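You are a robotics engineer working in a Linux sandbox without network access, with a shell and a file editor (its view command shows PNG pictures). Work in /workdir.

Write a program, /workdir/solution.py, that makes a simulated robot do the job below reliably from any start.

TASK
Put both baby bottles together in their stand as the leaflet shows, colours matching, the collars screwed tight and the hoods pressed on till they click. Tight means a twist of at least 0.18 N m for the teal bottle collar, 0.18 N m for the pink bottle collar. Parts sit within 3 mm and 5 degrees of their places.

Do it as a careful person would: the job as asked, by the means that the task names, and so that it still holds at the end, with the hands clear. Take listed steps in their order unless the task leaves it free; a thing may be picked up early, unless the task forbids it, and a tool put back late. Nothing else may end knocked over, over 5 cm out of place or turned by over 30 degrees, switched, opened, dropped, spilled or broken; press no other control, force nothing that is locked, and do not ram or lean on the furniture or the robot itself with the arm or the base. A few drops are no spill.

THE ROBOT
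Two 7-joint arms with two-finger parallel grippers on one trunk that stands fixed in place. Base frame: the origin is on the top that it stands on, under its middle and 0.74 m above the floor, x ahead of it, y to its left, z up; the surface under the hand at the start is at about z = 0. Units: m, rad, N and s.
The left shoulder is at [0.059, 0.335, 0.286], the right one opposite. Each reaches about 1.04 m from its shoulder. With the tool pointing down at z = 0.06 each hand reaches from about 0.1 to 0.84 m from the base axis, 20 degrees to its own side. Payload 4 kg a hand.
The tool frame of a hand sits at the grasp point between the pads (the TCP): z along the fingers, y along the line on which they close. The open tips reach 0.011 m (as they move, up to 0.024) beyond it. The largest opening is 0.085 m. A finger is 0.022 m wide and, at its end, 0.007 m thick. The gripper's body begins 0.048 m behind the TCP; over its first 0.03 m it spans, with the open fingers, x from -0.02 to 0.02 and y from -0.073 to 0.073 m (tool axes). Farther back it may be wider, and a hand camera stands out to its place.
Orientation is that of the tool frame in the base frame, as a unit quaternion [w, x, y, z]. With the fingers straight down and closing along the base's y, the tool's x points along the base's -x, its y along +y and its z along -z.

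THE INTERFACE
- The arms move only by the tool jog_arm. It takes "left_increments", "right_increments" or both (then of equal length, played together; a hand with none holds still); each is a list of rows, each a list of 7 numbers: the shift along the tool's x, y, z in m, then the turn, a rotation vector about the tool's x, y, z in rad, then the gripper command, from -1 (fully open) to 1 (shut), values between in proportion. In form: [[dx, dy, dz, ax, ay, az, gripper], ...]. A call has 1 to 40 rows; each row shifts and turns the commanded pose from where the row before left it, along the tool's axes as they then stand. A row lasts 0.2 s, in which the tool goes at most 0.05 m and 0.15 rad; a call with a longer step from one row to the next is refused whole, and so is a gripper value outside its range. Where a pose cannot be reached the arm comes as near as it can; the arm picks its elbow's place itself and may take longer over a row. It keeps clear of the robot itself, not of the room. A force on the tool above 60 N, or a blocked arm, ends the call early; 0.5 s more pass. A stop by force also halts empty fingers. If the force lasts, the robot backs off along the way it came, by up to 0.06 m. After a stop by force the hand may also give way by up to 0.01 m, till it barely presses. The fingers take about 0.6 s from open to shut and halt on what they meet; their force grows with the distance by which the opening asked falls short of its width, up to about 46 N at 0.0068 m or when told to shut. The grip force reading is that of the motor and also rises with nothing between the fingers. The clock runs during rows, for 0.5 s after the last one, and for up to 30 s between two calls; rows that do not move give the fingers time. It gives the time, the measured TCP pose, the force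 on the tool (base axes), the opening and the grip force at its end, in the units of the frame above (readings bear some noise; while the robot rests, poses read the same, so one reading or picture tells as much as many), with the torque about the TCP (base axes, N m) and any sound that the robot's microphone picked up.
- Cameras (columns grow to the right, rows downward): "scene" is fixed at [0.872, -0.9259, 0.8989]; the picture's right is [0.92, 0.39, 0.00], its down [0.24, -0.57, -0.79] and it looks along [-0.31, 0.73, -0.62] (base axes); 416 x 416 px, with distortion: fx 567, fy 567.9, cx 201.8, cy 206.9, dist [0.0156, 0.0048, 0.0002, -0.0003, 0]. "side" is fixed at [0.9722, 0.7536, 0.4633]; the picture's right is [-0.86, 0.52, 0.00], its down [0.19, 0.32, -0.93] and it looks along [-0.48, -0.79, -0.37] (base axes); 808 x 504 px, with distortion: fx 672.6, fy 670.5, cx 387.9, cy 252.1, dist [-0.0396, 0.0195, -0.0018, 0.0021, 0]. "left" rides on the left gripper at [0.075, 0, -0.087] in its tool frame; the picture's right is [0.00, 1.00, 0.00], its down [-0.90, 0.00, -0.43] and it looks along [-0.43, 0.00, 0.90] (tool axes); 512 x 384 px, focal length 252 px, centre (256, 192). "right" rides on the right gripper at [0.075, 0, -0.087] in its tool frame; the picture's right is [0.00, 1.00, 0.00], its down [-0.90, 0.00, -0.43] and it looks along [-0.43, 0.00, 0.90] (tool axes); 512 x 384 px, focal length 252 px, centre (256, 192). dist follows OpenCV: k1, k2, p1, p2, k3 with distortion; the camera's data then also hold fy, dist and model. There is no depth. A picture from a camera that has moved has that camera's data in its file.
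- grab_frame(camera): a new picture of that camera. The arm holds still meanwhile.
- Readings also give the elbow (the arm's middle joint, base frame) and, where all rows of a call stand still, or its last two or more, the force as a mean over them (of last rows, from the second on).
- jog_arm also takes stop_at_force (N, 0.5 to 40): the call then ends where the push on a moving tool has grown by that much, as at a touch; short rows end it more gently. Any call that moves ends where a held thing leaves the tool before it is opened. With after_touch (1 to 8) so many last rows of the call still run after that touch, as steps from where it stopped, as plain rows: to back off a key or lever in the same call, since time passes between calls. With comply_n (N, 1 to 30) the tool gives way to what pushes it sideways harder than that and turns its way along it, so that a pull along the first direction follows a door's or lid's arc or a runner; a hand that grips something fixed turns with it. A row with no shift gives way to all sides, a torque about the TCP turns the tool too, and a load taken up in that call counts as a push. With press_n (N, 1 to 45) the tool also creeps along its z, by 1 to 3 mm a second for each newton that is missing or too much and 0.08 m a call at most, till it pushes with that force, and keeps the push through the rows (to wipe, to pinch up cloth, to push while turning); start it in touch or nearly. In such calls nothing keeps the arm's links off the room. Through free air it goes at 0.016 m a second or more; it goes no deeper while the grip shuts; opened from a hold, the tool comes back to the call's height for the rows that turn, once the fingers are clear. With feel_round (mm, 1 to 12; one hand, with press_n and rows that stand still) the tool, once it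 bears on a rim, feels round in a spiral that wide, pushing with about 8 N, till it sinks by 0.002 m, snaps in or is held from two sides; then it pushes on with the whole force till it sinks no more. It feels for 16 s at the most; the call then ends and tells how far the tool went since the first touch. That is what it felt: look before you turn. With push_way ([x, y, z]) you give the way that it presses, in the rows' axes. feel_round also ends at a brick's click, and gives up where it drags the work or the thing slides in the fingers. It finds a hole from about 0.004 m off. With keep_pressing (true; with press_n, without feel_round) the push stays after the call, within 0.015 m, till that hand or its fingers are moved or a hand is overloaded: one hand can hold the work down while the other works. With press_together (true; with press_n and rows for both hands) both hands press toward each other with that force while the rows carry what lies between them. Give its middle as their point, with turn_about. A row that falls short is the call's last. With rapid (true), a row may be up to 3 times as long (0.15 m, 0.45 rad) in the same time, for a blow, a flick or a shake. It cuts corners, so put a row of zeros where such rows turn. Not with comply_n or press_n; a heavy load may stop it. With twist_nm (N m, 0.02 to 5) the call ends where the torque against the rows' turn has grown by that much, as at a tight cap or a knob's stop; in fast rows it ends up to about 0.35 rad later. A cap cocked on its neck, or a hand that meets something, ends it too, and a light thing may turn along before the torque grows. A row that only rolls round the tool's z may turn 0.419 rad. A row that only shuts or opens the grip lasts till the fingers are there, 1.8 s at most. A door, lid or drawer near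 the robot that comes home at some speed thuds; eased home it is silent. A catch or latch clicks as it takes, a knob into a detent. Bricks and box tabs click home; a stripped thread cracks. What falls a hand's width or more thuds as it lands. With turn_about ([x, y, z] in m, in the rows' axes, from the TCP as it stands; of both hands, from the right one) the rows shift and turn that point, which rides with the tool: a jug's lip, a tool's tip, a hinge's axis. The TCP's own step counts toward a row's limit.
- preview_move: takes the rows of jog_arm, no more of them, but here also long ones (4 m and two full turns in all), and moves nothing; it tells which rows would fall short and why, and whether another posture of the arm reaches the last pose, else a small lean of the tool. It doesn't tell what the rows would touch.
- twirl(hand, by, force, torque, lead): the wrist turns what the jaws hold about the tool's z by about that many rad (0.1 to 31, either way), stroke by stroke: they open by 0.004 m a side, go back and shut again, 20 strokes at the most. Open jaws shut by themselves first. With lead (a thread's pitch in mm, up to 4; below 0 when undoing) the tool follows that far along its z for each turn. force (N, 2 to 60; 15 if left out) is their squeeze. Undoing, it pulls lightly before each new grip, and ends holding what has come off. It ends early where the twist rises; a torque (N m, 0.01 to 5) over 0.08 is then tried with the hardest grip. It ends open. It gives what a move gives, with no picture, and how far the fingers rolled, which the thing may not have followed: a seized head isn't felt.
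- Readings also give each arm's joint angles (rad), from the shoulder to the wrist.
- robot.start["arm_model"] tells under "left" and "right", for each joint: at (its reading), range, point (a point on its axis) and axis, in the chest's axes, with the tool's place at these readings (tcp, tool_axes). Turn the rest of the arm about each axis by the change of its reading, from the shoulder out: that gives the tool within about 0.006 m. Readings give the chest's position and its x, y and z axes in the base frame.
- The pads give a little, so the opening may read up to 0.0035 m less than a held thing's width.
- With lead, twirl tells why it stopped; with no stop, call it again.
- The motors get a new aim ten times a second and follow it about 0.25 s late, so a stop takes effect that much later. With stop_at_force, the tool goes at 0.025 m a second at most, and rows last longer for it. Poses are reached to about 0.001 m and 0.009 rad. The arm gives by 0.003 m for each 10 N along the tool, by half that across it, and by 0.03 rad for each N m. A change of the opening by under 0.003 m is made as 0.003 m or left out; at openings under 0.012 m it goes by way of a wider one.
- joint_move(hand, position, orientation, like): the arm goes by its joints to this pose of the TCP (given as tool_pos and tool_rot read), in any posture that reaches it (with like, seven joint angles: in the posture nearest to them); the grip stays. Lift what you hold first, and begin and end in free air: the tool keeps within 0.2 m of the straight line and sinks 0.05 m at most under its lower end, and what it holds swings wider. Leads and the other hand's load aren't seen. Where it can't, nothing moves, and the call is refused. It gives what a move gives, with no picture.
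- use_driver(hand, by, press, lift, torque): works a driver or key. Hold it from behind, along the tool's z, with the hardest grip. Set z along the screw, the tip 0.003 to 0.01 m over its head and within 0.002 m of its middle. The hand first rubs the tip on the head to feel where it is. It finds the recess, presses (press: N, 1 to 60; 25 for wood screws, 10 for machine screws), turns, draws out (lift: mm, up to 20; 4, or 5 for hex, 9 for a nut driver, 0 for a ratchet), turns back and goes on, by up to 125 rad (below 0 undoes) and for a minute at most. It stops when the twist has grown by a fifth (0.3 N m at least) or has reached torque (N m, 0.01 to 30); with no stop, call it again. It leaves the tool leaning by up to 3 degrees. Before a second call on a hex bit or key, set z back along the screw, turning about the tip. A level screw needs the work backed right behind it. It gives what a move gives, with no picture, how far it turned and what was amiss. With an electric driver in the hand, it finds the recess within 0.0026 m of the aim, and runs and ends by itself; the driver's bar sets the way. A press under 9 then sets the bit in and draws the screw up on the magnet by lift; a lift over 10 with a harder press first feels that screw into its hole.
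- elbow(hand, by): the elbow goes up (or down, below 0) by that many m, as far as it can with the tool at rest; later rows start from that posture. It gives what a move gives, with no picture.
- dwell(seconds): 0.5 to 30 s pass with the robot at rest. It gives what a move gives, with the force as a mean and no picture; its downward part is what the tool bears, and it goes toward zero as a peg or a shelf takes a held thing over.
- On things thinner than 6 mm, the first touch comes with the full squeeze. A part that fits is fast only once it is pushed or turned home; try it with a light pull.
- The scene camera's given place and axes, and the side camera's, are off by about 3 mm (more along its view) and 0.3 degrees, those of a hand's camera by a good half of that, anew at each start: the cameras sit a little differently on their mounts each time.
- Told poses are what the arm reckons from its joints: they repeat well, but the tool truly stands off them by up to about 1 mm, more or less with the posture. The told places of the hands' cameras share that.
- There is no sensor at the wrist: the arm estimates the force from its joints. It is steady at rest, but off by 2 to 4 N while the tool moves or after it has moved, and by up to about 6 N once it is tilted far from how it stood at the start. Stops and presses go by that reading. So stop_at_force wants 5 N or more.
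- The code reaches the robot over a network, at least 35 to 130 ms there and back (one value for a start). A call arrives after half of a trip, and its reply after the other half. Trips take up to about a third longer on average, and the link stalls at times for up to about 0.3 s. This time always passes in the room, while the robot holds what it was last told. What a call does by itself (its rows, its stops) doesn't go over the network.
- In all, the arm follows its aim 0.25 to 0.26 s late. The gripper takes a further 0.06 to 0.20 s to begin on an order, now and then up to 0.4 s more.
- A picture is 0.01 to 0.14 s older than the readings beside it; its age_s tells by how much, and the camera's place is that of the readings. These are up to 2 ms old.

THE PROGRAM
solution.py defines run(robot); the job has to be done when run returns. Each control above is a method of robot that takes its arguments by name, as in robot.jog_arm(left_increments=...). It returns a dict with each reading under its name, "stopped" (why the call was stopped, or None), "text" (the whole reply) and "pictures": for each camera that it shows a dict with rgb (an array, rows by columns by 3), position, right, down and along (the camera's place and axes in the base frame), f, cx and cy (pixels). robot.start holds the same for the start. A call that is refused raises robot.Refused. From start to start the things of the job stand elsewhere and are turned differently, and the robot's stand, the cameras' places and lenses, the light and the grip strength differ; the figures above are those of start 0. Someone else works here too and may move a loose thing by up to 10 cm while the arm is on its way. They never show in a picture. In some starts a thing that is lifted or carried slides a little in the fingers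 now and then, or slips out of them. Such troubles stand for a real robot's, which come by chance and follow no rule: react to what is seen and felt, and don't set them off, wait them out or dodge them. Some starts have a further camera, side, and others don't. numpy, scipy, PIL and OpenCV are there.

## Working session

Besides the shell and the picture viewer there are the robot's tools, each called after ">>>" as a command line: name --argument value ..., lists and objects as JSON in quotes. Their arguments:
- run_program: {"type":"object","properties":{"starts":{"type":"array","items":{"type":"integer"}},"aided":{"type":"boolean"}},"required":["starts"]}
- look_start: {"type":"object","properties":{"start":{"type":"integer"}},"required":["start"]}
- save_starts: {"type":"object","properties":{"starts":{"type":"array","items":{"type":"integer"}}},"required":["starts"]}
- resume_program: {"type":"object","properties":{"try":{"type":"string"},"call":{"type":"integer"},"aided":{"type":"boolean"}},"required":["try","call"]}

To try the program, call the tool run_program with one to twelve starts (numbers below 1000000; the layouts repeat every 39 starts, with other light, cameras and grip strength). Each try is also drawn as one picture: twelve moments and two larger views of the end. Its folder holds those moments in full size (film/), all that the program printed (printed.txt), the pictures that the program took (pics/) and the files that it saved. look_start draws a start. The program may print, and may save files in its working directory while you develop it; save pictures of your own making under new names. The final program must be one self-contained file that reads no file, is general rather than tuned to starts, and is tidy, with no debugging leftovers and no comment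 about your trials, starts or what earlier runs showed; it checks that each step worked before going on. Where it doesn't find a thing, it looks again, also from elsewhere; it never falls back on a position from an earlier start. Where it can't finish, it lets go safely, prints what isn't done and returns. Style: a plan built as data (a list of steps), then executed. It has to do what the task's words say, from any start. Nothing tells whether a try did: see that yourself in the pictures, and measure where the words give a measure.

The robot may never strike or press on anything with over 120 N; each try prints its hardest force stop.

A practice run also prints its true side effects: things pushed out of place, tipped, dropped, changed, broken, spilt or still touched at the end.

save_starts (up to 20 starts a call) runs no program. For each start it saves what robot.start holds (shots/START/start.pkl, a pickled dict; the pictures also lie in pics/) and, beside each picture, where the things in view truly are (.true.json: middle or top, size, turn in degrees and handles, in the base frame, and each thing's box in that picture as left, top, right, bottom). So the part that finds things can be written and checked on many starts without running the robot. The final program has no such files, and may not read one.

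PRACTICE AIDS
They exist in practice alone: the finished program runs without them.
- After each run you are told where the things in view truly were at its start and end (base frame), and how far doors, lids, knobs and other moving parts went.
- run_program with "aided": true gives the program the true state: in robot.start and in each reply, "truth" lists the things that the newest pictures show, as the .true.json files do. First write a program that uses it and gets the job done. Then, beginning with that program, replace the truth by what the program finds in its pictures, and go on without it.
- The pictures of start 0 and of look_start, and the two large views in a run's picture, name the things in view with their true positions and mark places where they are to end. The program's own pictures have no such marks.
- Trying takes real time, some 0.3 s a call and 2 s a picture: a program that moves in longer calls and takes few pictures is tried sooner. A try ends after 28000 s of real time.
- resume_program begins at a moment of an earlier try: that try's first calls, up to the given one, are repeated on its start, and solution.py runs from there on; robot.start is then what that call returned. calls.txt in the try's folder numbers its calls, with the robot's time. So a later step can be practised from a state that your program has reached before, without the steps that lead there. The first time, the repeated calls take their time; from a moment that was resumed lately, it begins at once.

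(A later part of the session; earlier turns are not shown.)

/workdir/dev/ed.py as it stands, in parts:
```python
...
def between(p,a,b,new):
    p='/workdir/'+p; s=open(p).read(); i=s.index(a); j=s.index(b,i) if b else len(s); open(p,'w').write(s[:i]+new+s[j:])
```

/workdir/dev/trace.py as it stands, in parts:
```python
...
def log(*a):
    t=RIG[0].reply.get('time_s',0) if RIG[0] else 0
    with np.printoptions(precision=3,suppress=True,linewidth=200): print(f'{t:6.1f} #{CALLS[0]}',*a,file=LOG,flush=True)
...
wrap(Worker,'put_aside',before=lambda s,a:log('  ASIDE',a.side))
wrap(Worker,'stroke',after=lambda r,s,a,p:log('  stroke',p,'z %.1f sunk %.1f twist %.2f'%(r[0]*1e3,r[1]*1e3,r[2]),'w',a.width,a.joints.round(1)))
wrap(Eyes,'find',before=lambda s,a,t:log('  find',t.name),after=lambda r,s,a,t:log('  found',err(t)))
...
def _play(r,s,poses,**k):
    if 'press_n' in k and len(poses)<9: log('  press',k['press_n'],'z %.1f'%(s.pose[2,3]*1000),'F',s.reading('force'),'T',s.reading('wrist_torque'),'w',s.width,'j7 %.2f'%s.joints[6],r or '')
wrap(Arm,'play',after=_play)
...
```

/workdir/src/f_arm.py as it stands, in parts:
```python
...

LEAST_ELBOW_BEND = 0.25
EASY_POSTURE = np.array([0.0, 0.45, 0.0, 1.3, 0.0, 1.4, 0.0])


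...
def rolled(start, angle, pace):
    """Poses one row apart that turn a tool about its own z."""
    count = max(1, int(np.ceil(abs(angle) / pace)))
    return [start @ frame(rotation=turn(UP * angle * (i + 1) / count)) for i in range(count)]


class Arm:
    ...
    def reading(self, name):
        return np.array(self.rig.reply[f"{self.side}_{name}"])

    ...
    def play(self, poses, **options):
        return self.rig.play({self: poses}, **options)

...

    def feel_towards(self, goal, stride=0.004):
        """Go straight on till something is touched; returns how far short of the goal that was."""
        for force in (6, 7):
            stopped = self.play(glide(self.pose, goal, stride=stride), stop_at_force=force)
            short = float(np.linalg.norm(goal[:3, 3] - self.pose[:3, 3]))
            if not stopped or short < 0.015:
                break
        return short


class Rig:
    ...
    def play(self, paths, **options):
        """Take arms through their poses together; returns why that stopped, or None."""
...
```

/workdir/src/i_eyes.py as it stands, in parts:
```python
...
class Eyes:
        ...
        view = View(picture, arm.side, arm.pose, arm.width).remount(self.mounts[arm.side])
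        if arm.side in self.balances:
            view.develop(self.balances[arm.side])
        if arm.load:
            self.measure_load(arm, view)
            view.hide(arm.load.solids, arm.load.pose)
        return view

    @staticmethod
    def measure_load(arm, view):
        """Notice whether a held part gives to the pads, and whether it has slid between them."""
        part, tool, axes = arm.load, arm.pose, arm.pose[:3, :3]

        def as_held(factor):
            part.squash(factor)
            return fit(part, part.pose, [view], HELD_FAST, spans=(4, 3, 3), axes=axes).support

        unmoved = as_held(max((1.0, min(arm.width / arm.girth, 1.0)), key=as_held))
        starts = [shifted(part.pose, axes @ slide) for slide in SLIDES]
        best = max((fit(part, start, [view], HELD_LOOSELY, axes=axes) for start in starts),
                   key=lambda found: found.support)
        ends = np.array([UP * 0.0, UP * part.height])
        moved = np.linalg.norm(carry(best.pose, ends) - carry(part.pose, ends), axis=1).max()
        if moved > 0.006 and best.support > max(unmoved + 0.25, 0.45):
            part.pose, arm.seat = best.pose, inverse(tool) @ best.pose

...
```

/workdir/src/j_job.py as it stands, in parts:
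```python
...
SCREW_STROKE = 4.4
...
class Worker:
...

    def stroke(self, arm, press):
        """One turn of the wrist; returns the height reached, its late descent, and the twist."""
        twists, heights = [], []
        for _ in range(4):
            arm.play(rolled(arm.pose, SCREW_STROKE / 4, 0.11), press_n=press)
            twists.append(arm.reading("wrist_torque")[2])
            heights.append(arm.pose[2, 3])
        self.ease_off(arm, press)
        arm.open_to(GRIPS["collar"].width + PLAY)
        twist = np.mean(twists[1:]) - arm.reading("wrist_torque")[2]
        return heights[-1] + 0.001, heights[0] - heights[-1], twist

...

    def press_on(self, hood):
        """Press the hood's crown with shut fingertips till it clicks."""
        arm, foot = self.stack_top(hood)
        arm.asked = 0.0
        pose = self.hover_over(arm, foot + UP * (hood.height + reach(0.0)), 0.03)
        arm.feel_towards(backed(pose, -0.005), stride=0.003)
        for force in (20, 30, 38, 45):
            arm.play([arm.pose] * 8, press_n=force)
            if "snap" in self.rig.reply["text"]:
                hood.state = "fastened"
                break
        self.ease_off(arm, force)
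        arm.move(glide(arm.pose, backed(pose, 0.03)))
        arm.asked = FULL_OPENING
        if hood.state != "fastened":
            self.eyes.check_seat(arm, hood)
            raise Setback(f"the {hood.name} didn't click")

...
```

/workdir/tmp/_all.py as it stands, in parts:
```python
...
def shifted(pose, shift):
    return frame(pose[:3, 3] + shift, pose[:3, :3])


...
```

View /workdir/tmp/m.png

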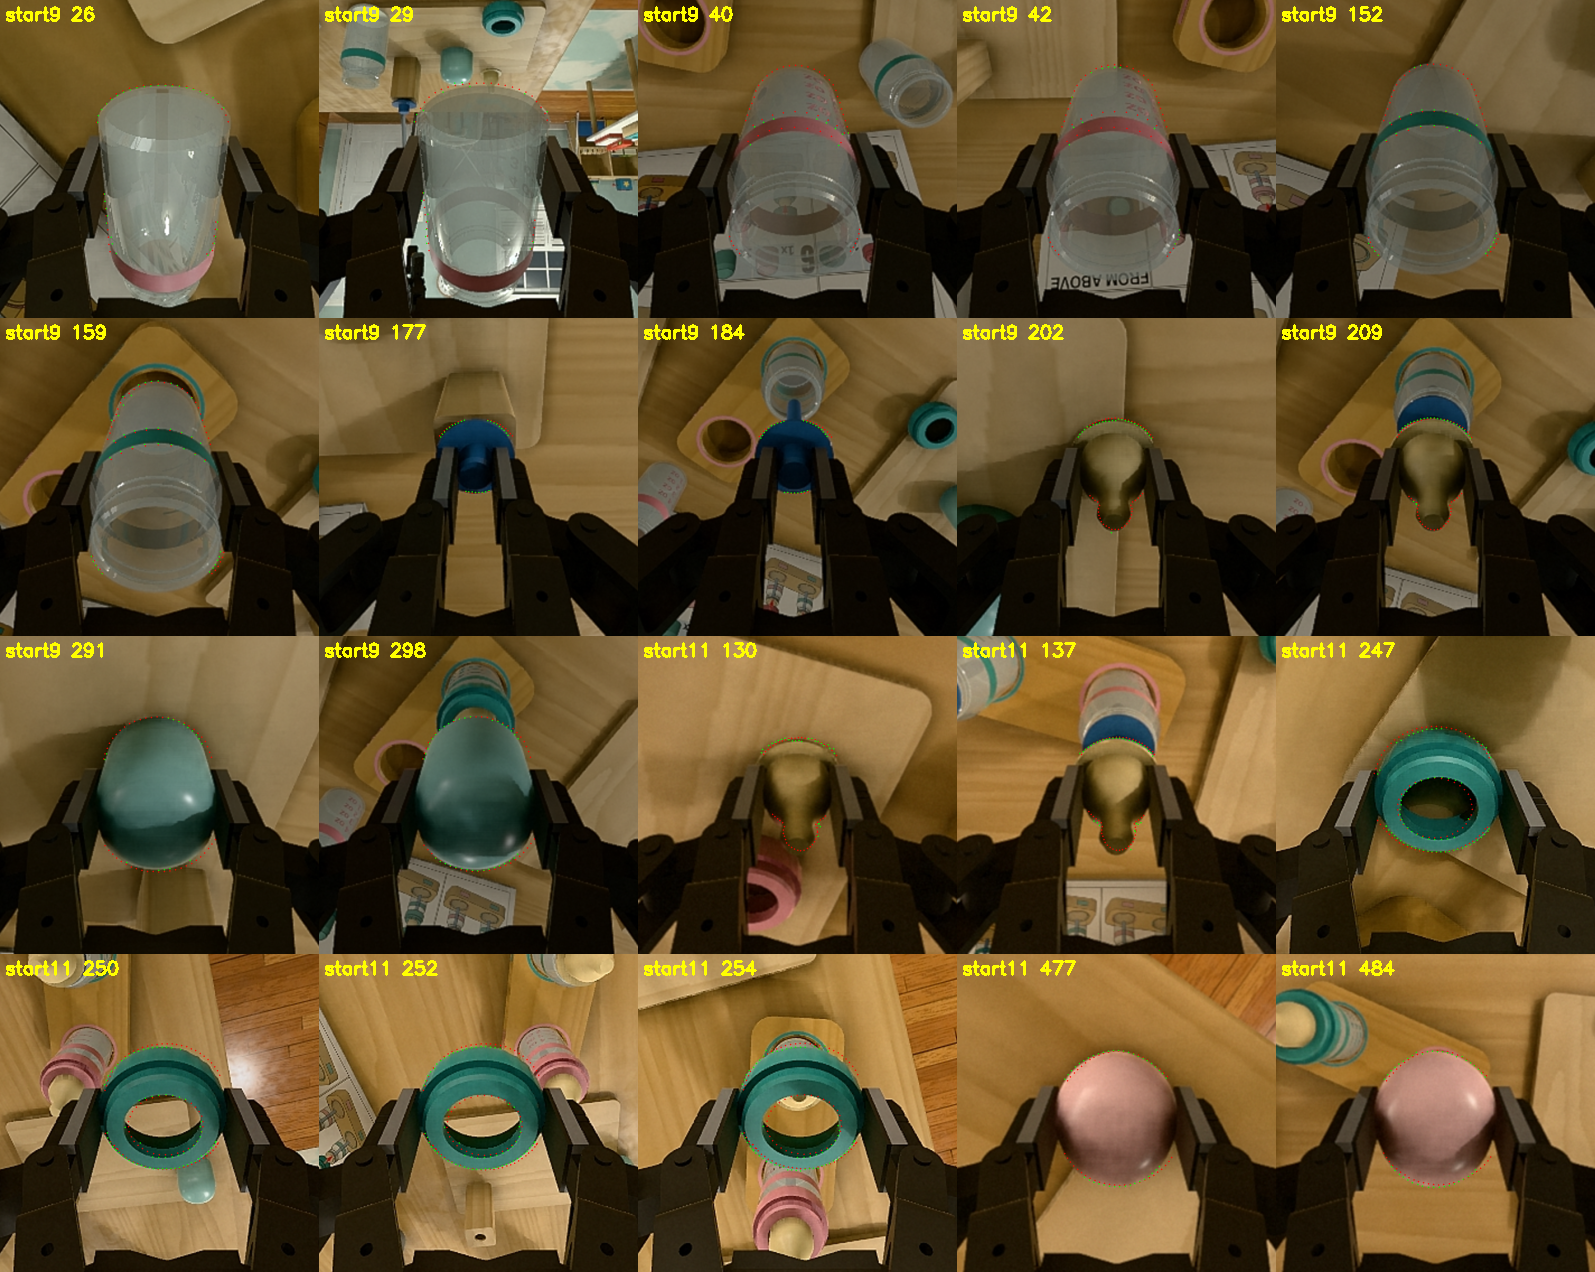

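```bash
cd /workdir && python3 - <<'E'
from dev.ed import *
sub('src/i_eyes.py','if moved > 0.006 and best.support > max(unmoved + 0.25, 0.45):','if moved > 1.006 and best.support > max(unmoved + 0.25, 0.45):')
sub('src/f_arm.py','''    def feel_towards(self''','''    def press(self, poses, force):
        """Push along the fingers through some poses, yielding to any sideways load."""
        sideways = self.reading("force") * [1, 1, 0] * GIVE / 2
        self.play([shifted(pose, sideways) for pose in poses], press_n=force)

    def ease_off(self):
        """Take back as much as the arm gave under a push."""
        for _ in range(8):
            if self.reading("force")[2] < 5:
                break
            self.play([shifted(self.pose, self.reading("force") * GIVE)])

    def feel_towards(self''')
sub('src/f_arm.py','LEAST_ELBOW_BEND = 0.25\n','LEAST_ELBOW_BEND = 0.25\nGIVE = 0.0004\n')
between('src/j_job.py','    @staticmethod\n    def ease_off','    def press_on','')
sub('src/j_job.py','arm.play(rolled(arm.pose, SCREW_STROKE / 4, 0.11), press_n=press)','arm.press(rolled(arm.pose, SCREW_STROKE / 4, 0.11), press)')
sub('src/j_job.py','self.ease_off(arm, press)','arm.ease_off()')
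sub('src/j_job.py','self.ease_off(arm, force)','arm.ease_off()')
sub('src/j_job.py','arm.play([arm.pose] * 8, press_n=force)','arm.press([arm.pose] * 8, force)')
sub('src/j_job.py','''    def stroke(self, arm, press):''','''    @staticmethod
    def stroke(arm, press):''')
sub('dev/trace.py',"after=lambda r,s,a,p:log('  stroke'","after=lambda r,a,p:log('  stroke'")
sub('dev/trace.py',"if 'press_n' in k and len(poses)<9: log(","if 'press_n' in k: log(")
E
grep -n "GIVE" src/*.py; python3 - <<'E'
import re
s=open('/workdir/src/f_arm.py').read()
s=s.replace('''self.play([shifted(self.pose, self.reading("force") * GIVE)])''','''self.play([shifted(self.pose, self.reading("force") * GIVE * [0.5, 0.5, 1])])''')
open('/workdir/src/f_arm.py','w').write(s)
E
python3 build.py trace
```

```text
src/f_arm.py:4:GIVE = 0.0004
src/f_arm.py:174:        sideways = self.reading("force") * [1, 1, 0] * GIVE / 2
src/f_arm.py:182:            self.play([shifted(self.pose, self.reading("force") * GIVE)])
1953 lines
```

>>> run_program --starts '[1000,1001,1002,1003,1004,1005,1006,1007]' --aided true

```text
start 1000: the program ran to its end; ended at 512 s after 344 calls; force stops 0; side effects: none; picture: runs/021_start1000/film.png
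truly, at the start (base frame, m): bottle stand middle [0.528, -0.059, 0.015], turned -1.0 degrees; teal baby bottle middle [0.602, -0.182, 0.058], turned -165.0 degrees; bottle vent middle [0.45, -0.332, 0.063], turned 98.0 degrees; bottle nipple middle [0.535, -0.362, 0.03], turned 104.0 degrees; pink baby bottle middle [0.449, 0.182, 0.058], turned 75.0 degrees; bottle vent middle [0.463, 0.277, 0.063], turned 75.0 degrees; bottle nipple middle [0.566, 0.313, 0.027], turned -83.0 degrees; teal bottle collar middle [0.62, -0.292, 0.02], turned -72.0 degrees; teal bottle hood middle [0.425, -0.199, 0.034], turned 49.0 degrees; pink bottle collar middle [0.591, 0.146, 0.02], turned 157.0 degrees; pink bottle hood middle [0.622, 0.215, 0.034], turned 75.0 degrees; left bottle parts board middle [0.527, -0.27, 0.041], turned 98.0 degrees; right bottle parts board middle [0.533, 0.207, 0.041], turned 75.0 degrees; baby bottle leaflet middle [0.232, 0.001, 0.133], turned 92.0 degrees; small laundry bin middle [0.345, 0.485, 0.038], turned 90.0 degrees; orange t-shirt middle [0.333, 0.492, 0.033], its own corners (two of the hem, then the upper outer ends) [[0.388, 0.523, 0.006], [0.377, 0.457, 0.006], [0.352, 0.408, 0.008], [0.305, 0.516, 0.005]], the middle of its top edge [0.333, 0.43, 0.031], 21% lying open
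truly, at the end (base frame, m): bottle stand middle [0.53, -0.056, 0.015], turned -3.0 degrees; teal baby bottle middle [0.314, -0.264, 0.026], turned -70.0 degrees; bottle vent middle [0.45, -0.332, 0.063], turned 98.0 degrees; bottle nipple middle [0.535, -0.362, 0.03], turned 104.0 degrees; pink baby bottle middle [0.585, -0.059, 0.056], turned -122.0 degrees; bottle vent middle [0.586, -0.059, 0.079], turned -140.0 degrees; bottle nipple middle [0.585, -0.059, 0.128], turned -55.0 degrees; teal bottle collar middle [0.62, -0.292, 0.02], turned -72.0 degrees; teal bottle hood middle [0.422, -0.199, 0.034], turned 50.0 degrees; pink bottle collar middle [0.585, -0.059, 0.104], turned 170.0 degrees; pink bottle hood middle [0.585, -0.059, 0.133], turned 62.0 degrees; orange t-shirt middle [0.333, 0.492, 0.033], its own corners (two of the hem, then the upper outer ends) [[0.388, 0.523, 0.006], [0.377, 0.457, 0.006], [0.352, 0.408, 0.008], [0.305, 0.516, 0.005]], the middle of its top edge [0.333, 0.43, 0.031], 21% lying open; small laundry bin middle [0.345, 0.485, 0.038], turned 90.0 degrees; left bottle parts board middle [0.527, -0.27, 0.041], turned 98.0 degrees; right bottle parts board middle [0.533, 0.207, 0.041], turned 75.0 degrees
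setback: the teal bottle slipped out of the fingers
setback: the teal bottle slipped out of the fingers
setback: the teal bottle doesn't go in
setback: the teal bottle doesn't go in
setback: the teal bottle doesn't go in
setback: the teal bottle doesn't go in
setback: the teal bottle doesn't go in
not done: set in the teal bottle; set in the teal vent; set in the teal nipple; set in the teal collar; screw tight the teal collar; set in the teal hood; press on the teal hood

start 1001: the program ran to its end; ended at 595 s after 401 calls; force stops 0; side effects: none; picture: runs/021_start1001/film.png
truly, at the start (base frame, m): bottle stand middle [0.515, -0.029, 0.015], turned 126.0 degrees; teal baby bottle middle [0.419, -0.196, 0.058], turned 2.0 degrees; bottle vent middle [0.437, -0.333, 0.063], turned 96.0 degrees; bottle nipple middle [0.53, -0.361, 0.03], turned -147.0 degrees; pink baby bottle middle [0.427, 0.188, 0.058], turned -145.0 degrees; bottle vent middle [0.435, 0.28, 0.063], turned 90.0 degrees; bottle nipple middle [0.609, 0.342, 0.027], turned 178.0 degrees; teal bottle collar middle [0.516, -0.261, 0.02], turned 112.0 degrees; teal bottle hood middle [0.636, -0.307, 0.034], turned -4.0 degrees; pink bottle collar middle [0.512, 0.317, 0.02], turned -82.0 degrees; pink bottle hood middle [0.529, 0.136, 0.034], turned -175.0 degrees; right bottle parts board middle [0.52, 0.23, 0.041], turned 90.0 degrees; left bottle parts board middle [0.517, -0.275, 0.041], turned 96.0 degrees; baby bottle leaflet middle [0.203, -0.032, 0.133], turned 80.0 degrees; small laundry bin middle [0.345, 0.485, 0.038], turned 90.0 degrees; orange t-shirt middle [0.333, 0.492, 0.033], its own corners (two of the hem, then the upper outer ends) [[0.388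, 0.523, 0.006], [0.377, 0.457, 0.006], [0.352, 0.408, 0.008], [0.305, 0.516, 0.005]], the middle of its top edge [0.333, 0.43, 0.031], 21% lying open
truly, at the end (base frame, m): bottle stand middle [0.52, -0.029, 0.015], turned 125.0 degrees; teal baby bottle middle [0.551, -0.075, 0.056], turned -180.0 degrees; bottle vent middle [0.551, -0.074, 0.079], turned -56.0 degrees; bottle nipple middle [0.551, -0.074, 0.128], turned 66.0 degrees; pink baby bottle middle [0.489, 0.016, 0.056], turned 141.0 degrees; bottle vent middle [0.489, 0.016, 0.079], turned -24.0 degrees; bottle nipple middle [0.489, 0.016, 0.128], turned -35.0 degrees; teal bottle collar middle [0.551, -0.075, 0.104], turned 107.0 degrees; teal bottle hood middle [0.551, -0.075, 0.133], turned 26.0 degrees; pink bottle collar middle [0.489, 0.016, 0.104], turned -48.0 degrees; pink bottle hood middle [0.489, 0.016, 0.133], turned -172.0 degrees; orange t-shirt middle [0.333, 0.492, 0.033], its own corners (two of the hem, then the upper outer ends) [[0.388, 0.523, 0.006], [0.377, 0.457, 0.006], [0.352, 0.408, 0.008], [0.305, 0.516, 0.005]], the middle of its top edge [0.333, 0.43, 0.031], 21% lying open; small laundry bin middle [0.345, 0.485, 0.038], turned 90.0 degrees; left bottle parts board middle [0.517, -0.275, 0.041], turned 96.0 degrees; right bottle parts board middle [0.52, 0.23, 0.041], turned 90.0 degrees
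done: both bottles are put together

start 1002: the program ran to its end; ended at 306 s after 234 calls; force stops 0; side effects: none; picture: runs/021_start1002/film.png
truly, at the start (base frame, m): bottle stand middle [0.432, 0.07, 0.015], turned -112.0 degrees; teal baby bottle middle [0.613, -0.159, 0.058], turned -115.0 degrees; bottle vent middle [0.43, -0.278, 0.063], turned 91.0 degrees; bottle nipple middle [0.484, -0.197, 0.03], turned 171.0 degrees; pink baby bottle middle [0.58, 0.417, 0.058], turned 50.0 degrees; bottle vent middle [0.435, 0.38, 0.063], turned 90.0 degrees; bottle nipple middle [0.497, 0.419, 0.03], turned 18.0 degrees; teal bottle collar middle [0.398, -0.186, 0.02], turned 37.0 degrees; teal bottle hood middle [0.599, -0.256, 0.034], turned 91.0 degrees; pink bottle collar middle [0.659, 0.286, 0.017], turned 0.0 degrees; pink bottle hood middle [0.533, 0.249, 0.034], turned 130.0 degrees; right bottle parts board middle [0.52, 0.33, 0.041], turned 90.0 degrees; left bottle parts board middle [0.514, -0.227, 0.041], turned 91.0 degrees; baby bottle leaflet middle [0.224, 0.026, 0.133], turned 88.0 degrees; small laundry bin middle [0.345, 0.585, 0.038], turned 90.0 degrees; orange t-shirt middle [0.333, 0.592, 0.033], its own corners (two of the hem, then the upper outer ends) [[0.388, 0.623, 0.006], [0.377, 0.557, 0.006], [0.352, 0.508, 0.008], [0.305, 0.616, 0.005]], the middle of its top edge [0.333, 0.53, 0.031], 21% lying open
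truly, at the end (base frame, m): bottle stand middle [0.434, 0.076, 0.015], turned -112.0 degrees; teal baby bottle middle [0.455, 0.126, 0.056], turned -84.0 degrees; bottle vent middle [0.455, 0.125, 0.08], turned 122.0 degrees; bottle nipple middle [0.416, 0.026, 0.02], turned 88.0 degrees; pink baby bottle middle [0.581, 0.419, 0.058], turned 60.0 degrees; bottle vent middle [0.435, 0.38, 0.063], turned 90.0 degrees; bottle nipple middle [0.497, 0.419, 0.03], turned 18.0 degrees; teal bottle collar middle [0.398, -0.186, 0.02], turned 37.0 degrees; teal bottle hood middle [0.599, -0.256, 0.034], turned 91.0 degrees; pink bottle collar middle [0.659, 0.286, 0.017], turned 0.0 degrees; pink bottle hood middle [0.533, 0.249, 0.034], turned 130.0 degrees; orange t-shirt middle [0.333, 0.592, 0.033], its own corners (two of the hem, then the upper outer ends) [[0.388, 0.623, 0.006], [0.377, 0.557, 0.006], [0.352, 0.508, 0.008], [0.305, 0.616, 0.005]], the middle of its top edge [0.333, 0.53, 0.031], 21% lying open; small laundry bin middle [0.345, 0.585, 0.038], turned 90.0 degrees; right bottle parts board middle [0.52, 0.33, 0.041], turned 90.0 degrees; left bottle parts board middle [0.514, -0.227, 0.041], turned 91.0 degrees
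setback: the left arm fell short
setback: the pink bottle doesn't go in
setback: the pink bottle doesn't go in
setback: the pink bottle doesn't go in
setback: the pink bottle doesn't go in
setback: the pink bottle doesn't go in
setback: the pink bottle doesn't go in
setback: the teal nipple slipped out of the fingers
setback: there is no way to take the teal nipple
setback: there is no way to take the teal nipple
setback: there is no way to take the teal nipple
setback: there is no way to take the teal nipple
setback: there is no way to take the teal nipple
setback: there is no way to take the teal nipple
not done: set in the pink bottle; set in the pink vent; set in the pink nipple; set in the teal nipple; set in the pink collar; screw tight the pink collar; set in the teal collar; screw tight the teal collar; set in the pink hood; press on the pink hood; set in the teal hood; press on the teal hood

start 1003: the program ran to its end; ended at 578 s after 396 calls; force stops 0; side effects: none; picture: runs/021_start1003/film.png
truly, at the start (base frame, m): bottle stand middle [0.414, 0.009, 0.015], turned 109.0 degrees; teal baby bottle middle [0.295, -0.161, 0.049], turned 117.0 degrees; bottle vent middle [0.385, -0.27, 0.063], turned 90.0 degrees; bottle nipple middle [0.457, -0.316, 0.03], turned 158.0 degrees; pink baby bottle middle [0.536, 0.25, 0.058], turned 7.0 degrees; bottle vent middle [0.399, 0.319, 0.063], turned 91.0 degrees; bottle nipple middle [0.604, 0.187, 0.03], turned -164.0 degrees; teal bottle collar middle [0.48, -0.175, 0.02], turned 90.0 degrees; teal bottle hood middle [0.567, -0.186, 0.034], turned -143.0 degrees; pink bottle collar middle [0.518, 0.173, 0.02], turned -81.0 degrees; pink bottle hood middle [0.601, 0.34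, 0.034], turned -40.0 degrees; left bottle parts board middle [0.47, -0.22, 0.041], turned 90.0 degrees; right bottle parts board middle [0.485, 0.27, 0.041], turned 91.0 degrees; baby bottle leaflet middle [0.185, -0.019, 0.133], turned 88.0 degrees
truly, at the end (base frame, m): bottle stand middle [0.417, 0.011, 0.015], turned 107.0 degrees; teal baby bottle middle [0.433, -0.041, 0.056], turned -104.0 degrees; bottle vent middle [0.433, -0.042, 0.079], turned -70.0 degrees; bottle nipple middle [0.433, -0.042, 0.128], turned 12.0 degrees; pink baby bottle middle [0.401, 0.063, 0.056], turned 130.0 degrees; bottle vent middle [0.402, 0.063, 0.079], turned 179.0 degrees; bottle nipple middle [0.401, 0.062, 0.128], turned 20.0 degrees; teal bottle collar middle [0.433, -0.041, 0.104], turned 54.0 degrees; teal bottle hood middle [0.433, -0.041, 0.133], turned -114.0 degrees; pink bottle collar middle [0.401, 0.063, 0.104], turned -150.0 degrees; pink bottle hood middle [0.401, 0.063, 0.133], turned -83.0 degrees; orange t-shirt middle [0.283, 0.542, 0.033], its own corners (two of the hem, then the upper outer ends) [[0.338, 0.573, 0.006], [0.327, 0.507, 0.006], [0.302, 0.458, 0.008], [0.255, 0.566, 0.005]], the middle of its top edge [0.283, 0.48, 0.031], 21% lying open; small laundry bin middle [0.295, 0.535, 0.038], turned 90.0 degrees; right bottle parts board middle [0.485, 0.27, 0.041], turned 91.0 degrees; left bottle parts board middle [0.47, -0.22, 0.041], turned 90.0 degrees
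setback: the teal bottle doesn't go in
done: both bottles are put together

start 1004: the program ran to its end; ended at 578 s after 400 calls; force stops 0; side effects: none; picture: runs/021_start1004/film.png
truly, at the start (base frame, m): bottle stand middle [0.484, -0.115, 0.015], turned 156.0 degrees; teal baby bottle middle [0.319, -0.215, 0.026], turned -91.0 degrees; bottle vent middle [0.435, -0.37, 0.063], turned 90.0 degrees; bottle nipple middle [0.665, -0.235, 0.026], turned 155.0 degrees; pink baby bottle middle [0.651, 0.116, 0.058], turned 22.0 degrees; bottle vent middle [0.442, 0.236, 0.063], turned 93.0 degrees; bottle nipple middle [0.643, 0.266, 0.03], turned 27.0 degrees; teal bottle collar middle [0.533, -0.299, 0.02], turned -161.0 degrees; teal bottle hood middle [0.662, -0.349, 0.032], turned -73.0 degrees; pink bottle collar middle [0.528, 0.126, 0.02], turned -114.0 degrees; pink bottle hood middle [0.437, 0.093, 0.034], turned -74.0 degrees; left bottle parts board middle [0.52, -0.32, 0.041], turned 90.0 degrees; right bottle parts board middle [0.53, 0.191, 0.041], turned 93.0 degrees; baby bottle leaflet middle [0.235, 0.007, 0.133], turned 98.0 degrees; small laundry bin middle [0.345, 0.435, 0.038], turned 90.0 degrees; orange t-shirt middle [0.333, 0.442, 0.033], its own corners (two of the hem, then the upper outer ends) [[0.388, 0.473, 0.006], [0.377, 0.407, 0.006], [0.352, 0.358, 0.008], [0.305, 0.466, 0.005]], the middle of its top edge [0.333, 0.38, 0.031], 21% lying open
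truly, at the end (base frame, m): bottle stand middle [0.484, -0.115, 0.015], turned 156.0 degrees; teal baby bottle middle [0.534, -0.138, 0.056], turned 9.0 degrees; bottle vent middle [0.534, -0.139, 0.079], turned -81.0 degrees; bottle nipple middle [0.535, -0.138, 0.128], turned -13.0 degrees; pink baby bottle middle [0.434, -0.093, 0.056], turned 157.0 degrees; bottle vent middle [0.434, -0.093, 0.079], turned -132.0 degrees; bottle nipple middle [0.433, -0.093, 0.128], turned 153.0 degrees; teal bottle collar middle [0.534, -0.138, 0.104], turned -174.0 degrees; teal bottle hood middle [0.534, -0.138, 0.133], turned -62.0 degrees; pink bottle collar middle [0.434, -0.093, 0.104], turned -152.0 degrees; pink bottle hood middle [0.434, -0.093, 0.133], turned -92.0 degrees; orange t-shirt middle [0.333, 0.442, 0.033], its own corners (two of the hem, then the upper outer ends) [[0.388, 0.473, 0.006], [0.377, 0.407, 0.006], [0.352, 0.358, 0.008], [0.305, 0.466, 0.005]], the middle of its top edge [0.333, 0.38, 0.031], 21% lying open; small laundry bin middle [0.345, 0.435, 0.038], turned 90.0 degrees; left bottle parts board middle [0.52, -0.32, 0.041], turned 90.0 degrees; right bottle parts board middle [0.53, 0.191, 0.041], turned 93.0 degrees
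done: both bottles are put together

start 1005: the program ran to its end; ended at 569 s after 395 calls; force stops 0; side effects: none; picture: runs/021_start1005/film.png
truly, at the start (base frame, m): bottle stand middle [0.562, 0.047, 0.015], turned 2.0 degrees; teal baby bottle middle [0.622, -0.11, 0.058], turned -42.0 degrees; bottle vent middle [0.461, -0.217, 0.063], turned 99.0 degrees; bottle nipple middle [0.411, -0.093, 0.03], turned 62.0 degrees; pink baby bottle middle [0.408, 0.285, 0.058], turned 74.0 degrees; bottle vent middle [0.442, 0.39, 0.063], turned 88.0 degrees; bottle nipple middle [0.652, 0.23, 0.027], turned 102.0 degrees; teal bottle collar middle [0.494, -0.139, 0.02], turned -96.0 degrees; teal bottle hood middle [0.626, -0.257, 0.031], turned -111.0 degrees; pink bottle collar middle [0.517, 0.428, 0.02], turned -111.0 degrees; pink bottle hood middle [0.616, 0.315, 0.034], turned -133.0 degrees; left bottle parts board middle [0.537, -0.154, 0.041], turned 99.0 degrees; baby bottle leaflet middle [0.229, 0.009, 0.133], turned 89.0 degrees; right bottle parts board middle [0.525, 0.337, 0.041], turned 88.0 degrees
truly, at the end (base frame, m): bottle stand middle [0.565, 0.045, 0.015], turned 1.0 degrees; teal baby bottle middle [0.51, 0.044, 0.056], turned 134.0 degrees; bottle vent middle [0.51, 0.043, 0.079], turned -75.0 degrees; bottle nipple middle [0.511, 0.043, 0.128], turned -131.0 degrees; pink baby bottle middle [0.62, 0.045, 0.056], turned -141.0 degrees; bottle vent middle [0.62, 0.045, 0.079], turned -167.0 degrees; bottle nipple middle [0.621, 0.045, 0.128], turned -85.0 degrees; teal bottle collar middle [0.51, 0.044, 0.104], turned -128.0 degrees; teal bottle hood middle [0.51, 0.044, 0.133], turned -87.0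 degrees; pink bottle collar middle [0.62, 0.045, 0.104], turned 174.0 degrees; pink bottle hood middle [0.62, 0.045, 0.133], turned -161.0 degrees; orange t-shirt middle [0.333, 0.592, 0.033], its own corners (two of the hem, then the upper outer ends) [[0.388, 0.623, 0.006], [0.377, 0.557, 0.006], [0.352, 0.508, 0.008], [0.305, 0.616, 0.005]], the middle of its top edge [0.333, 0.53, 0.031], 21% lying open; small laundry bin middle [0.345, 0.585, 0.038], turned 90.0 degrees; right bottle parts board middle [0.525, 0.337, 0.041], turned 88.0 degrees
done: both bottles are put together

start 1006: the program ran to its end; ended at 561 s after 387 calls; force stops 0; side effects: none; picture: runs/021_start1006/film.png
truly, at the start (base frame, m): bottle stand middle [0.49, 0.059, 0.015], turned -103.0 degrees; teal baby bottle middle [0.26, -0.049, 0.058], turned 161.0 degrees; bottle vent middle [0.223, -0.11, 0.063], turned 45.0 degrees; bottle nipple middle [0.477, -0.133, 0.027], turned 57.0 degrees; pink baby bottle middle [0.599, 0.175, 0.058], turned -136.0 degrees; bottle vent middle [0.641, 0.304, 0.063], turned 51.0 degrees; bottle nipple middle [0.65, 0.118, 0.03], turned -13.0 degrees; teal bottle collar middle [0.266, -0.202, 0.02], turned 151.0 degrees; teal bottle hood middle [0.404, -0.247, 0.032], turned 26.0 degrees; pink bottle collar middle [0.706, 0.066, 0.018], turned 134.0 degrees; pink bottle hood middle [0.806, 0.173, 0.034], turned -180.0 degrees; baby bottle leaflet middle [0.313, 0.301, 0.133], turned 47.0 degrees; right bottle parts board middle [0.675, 0.212, 0.041], turned 51.0 degrees; left bottle parts board middle [0.318, -0.134, 0.041], turned 45.0 degrees
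truly, at the end (base frame, m): bottle stand middle [0.494, 0.059, 0.015], turned -103.0 degrees; teal baby bottle middle [0.508, 0.113, 0.056], turned -48.0 degrees; bottle vent middle [0.508, 0.112, 0.079], turned -160.0 degrees; bottle nipple middle [0.508, 0.112, 0.128], turned -142.0 degrees; pink baby bottle middle [0.483, 0.006, 0.056], turned -11.0 degrees; bottle vent middle [0.483, 0.005, 0.079], turned 158.0 degrees; bottle nipple middle [0.483, 0.005, 0.128], turned 111.0 degrees; teal bottle collar middle [0.508, 0.113, 0.104], turned 103.0 degrees; teal bottle hood middle [0.508, 0.113, 0.133], turned 53.0 degrees; pink bottle collar middle [0.483, 0.006, 0.104], turned 87.0 degrees; pink bottle hood middle [0.483, 0.006, 0.133], turned 135.0 degrees; baby bottle leaflet middle [0.313, 0.301, 0.133], turned 47.0 degrees; orange t-shirt middle [0.724, 0.537, 0.033], its own corners (two of the hem, then the upper outer ends) [[0.785, 0.52, 0.006], [0.731, 0.481, 0.006], [0.678, 0.464, 0.008], [0.722, 0.573, 0.005]], the middle of its top edge [0.681, 0.493, 0.031], 21% lying open; small laundry bin middle [0.728, 0.524, 0.038], turned 45.0 degrees
done: both bottles are put together

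start 1007: the program ran to its end; ended at 728 s after 421 calls; force stops 0; side effects: none; picture: runs/021_start1007/film.png
truly, at the start (base frame, m): bottle stand middle [0.443, -0.006, 0.015], turned -159.0 degrees; teal baby bottle middle [0.216, 0.001, 0.058], turned -63.0 degrees; bottle vent middle [0.152, -0.11, 0.063], turned 45.0 degrees; bottle nipple middle [0.371, -0.161, 0.03], turned -38.0 degrees; pink baby bottle middle [0.443, 0.14, 0.026], turned -44.0 degrees; bottle vent middle [0.576, 0.315, 0.063], turned 45.0 degrees; bottle nipple middle [0.617, 0.226, 0.03], turned -142.0 degrees; teal bottle collar middle [0.271, -0.278, 0.019], turned 26.0 degrees; teal bottle hood middle [0.169, -0.212, 0.032], turned 148.0 degrees; pink bottle collar middle [0.631, 0.061, 0.016], turned 61.0 degrees; pink bottle hood middle [0.755, 0.23, 0.031], turned -44.0 degrees; baby bottle leaflet middle [0.258, 0.291, 0.133], turned 48.0 degrees; right bottle parts board middle [0.601, 0.219, 0.041], turned 45.0 degrees; left bottle parts board middle [0.247, -0.134, 0.041], turned 45.0 degrees
truly, at the end (base frame, m): bottle stand middle [0.447, -0.006, 0.015], turned -160.0 degrees; teal baby bottle middle [0.499, 0.012, 0.056], turned 138.0 degrees; bottle vent middle [0.5, 0.012, 0.079], turned -156.0 degrees; bottle nipple middle [0.499, 0.012, 0.128], turned 143.0 degrees; pink baby bottle middle [0.396, -0.024, 0.056], turned -158.0 degrees; bottle vent middle [0.396, -0.024, 0.079], turned 155.0 degrees; bottle nipple middle [0.396, -0.024, 0.128], turned -2.0 degrees; teal bottle collar middle [0.499, 0.012, 0.104], turned -180.0 degrees; teal bottle hood middle [0.499, 0.012, 0.133], turned -99.0 degrees; pink bottle collar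 middle [0.396, -0.024, 0.104], turned 44.0 degrees; pink bottle hood middle [0.396, -0.024, 0.133], turned -91.0 degrees; baby bottle leaflet middle [0.258, 0.291, 0.133], turned 48.0 degrees; orange t-shirt middle [0.654, 0.537, 0.033], its own corners (two of the hem, then the upper outer ends) [[0.715, 0.52, 0.006], [0.661, 0.481, 0.006], [0.608, 0.464, 0.008], [0.651, 0.573, 0.005]], the middle of its top edge [0.61, 0.493, 0.031], 21% lying open; small laundry bin middle [0.658, 0.523, 0.038], turned 45.0 degrees; right bottle parts board middle [0.601, 0.219, 0.041], turned 45.0 degrees
setback: the pink bottle slipped out of the fingers
done: both bottles are put together
```

```bash
cd /workdir && ls && wc -l src/*.py
```

```text
build.py
colstat.py
data
dev
exp1.py
exp2.py
exp3.py
exp4.py
exp5.py
exp6.py
exp7.py
lib0.py
mont.py
pics
runs
shots
solution.py
src
src_ctx3
start0
t1.py
tmp
tools.py
   92 src/a_geometry.py
   51 src/b_gripper.py
  209 src/c_things.py
  273 src/d_sight.py
  134 src/e_search.py
  227 src/f_arm.py
   81 src/g_scene.py
  314 src/h_planner.py
  170 src/i_eyes.py
  293 src/j_job.py
 1844 total
```

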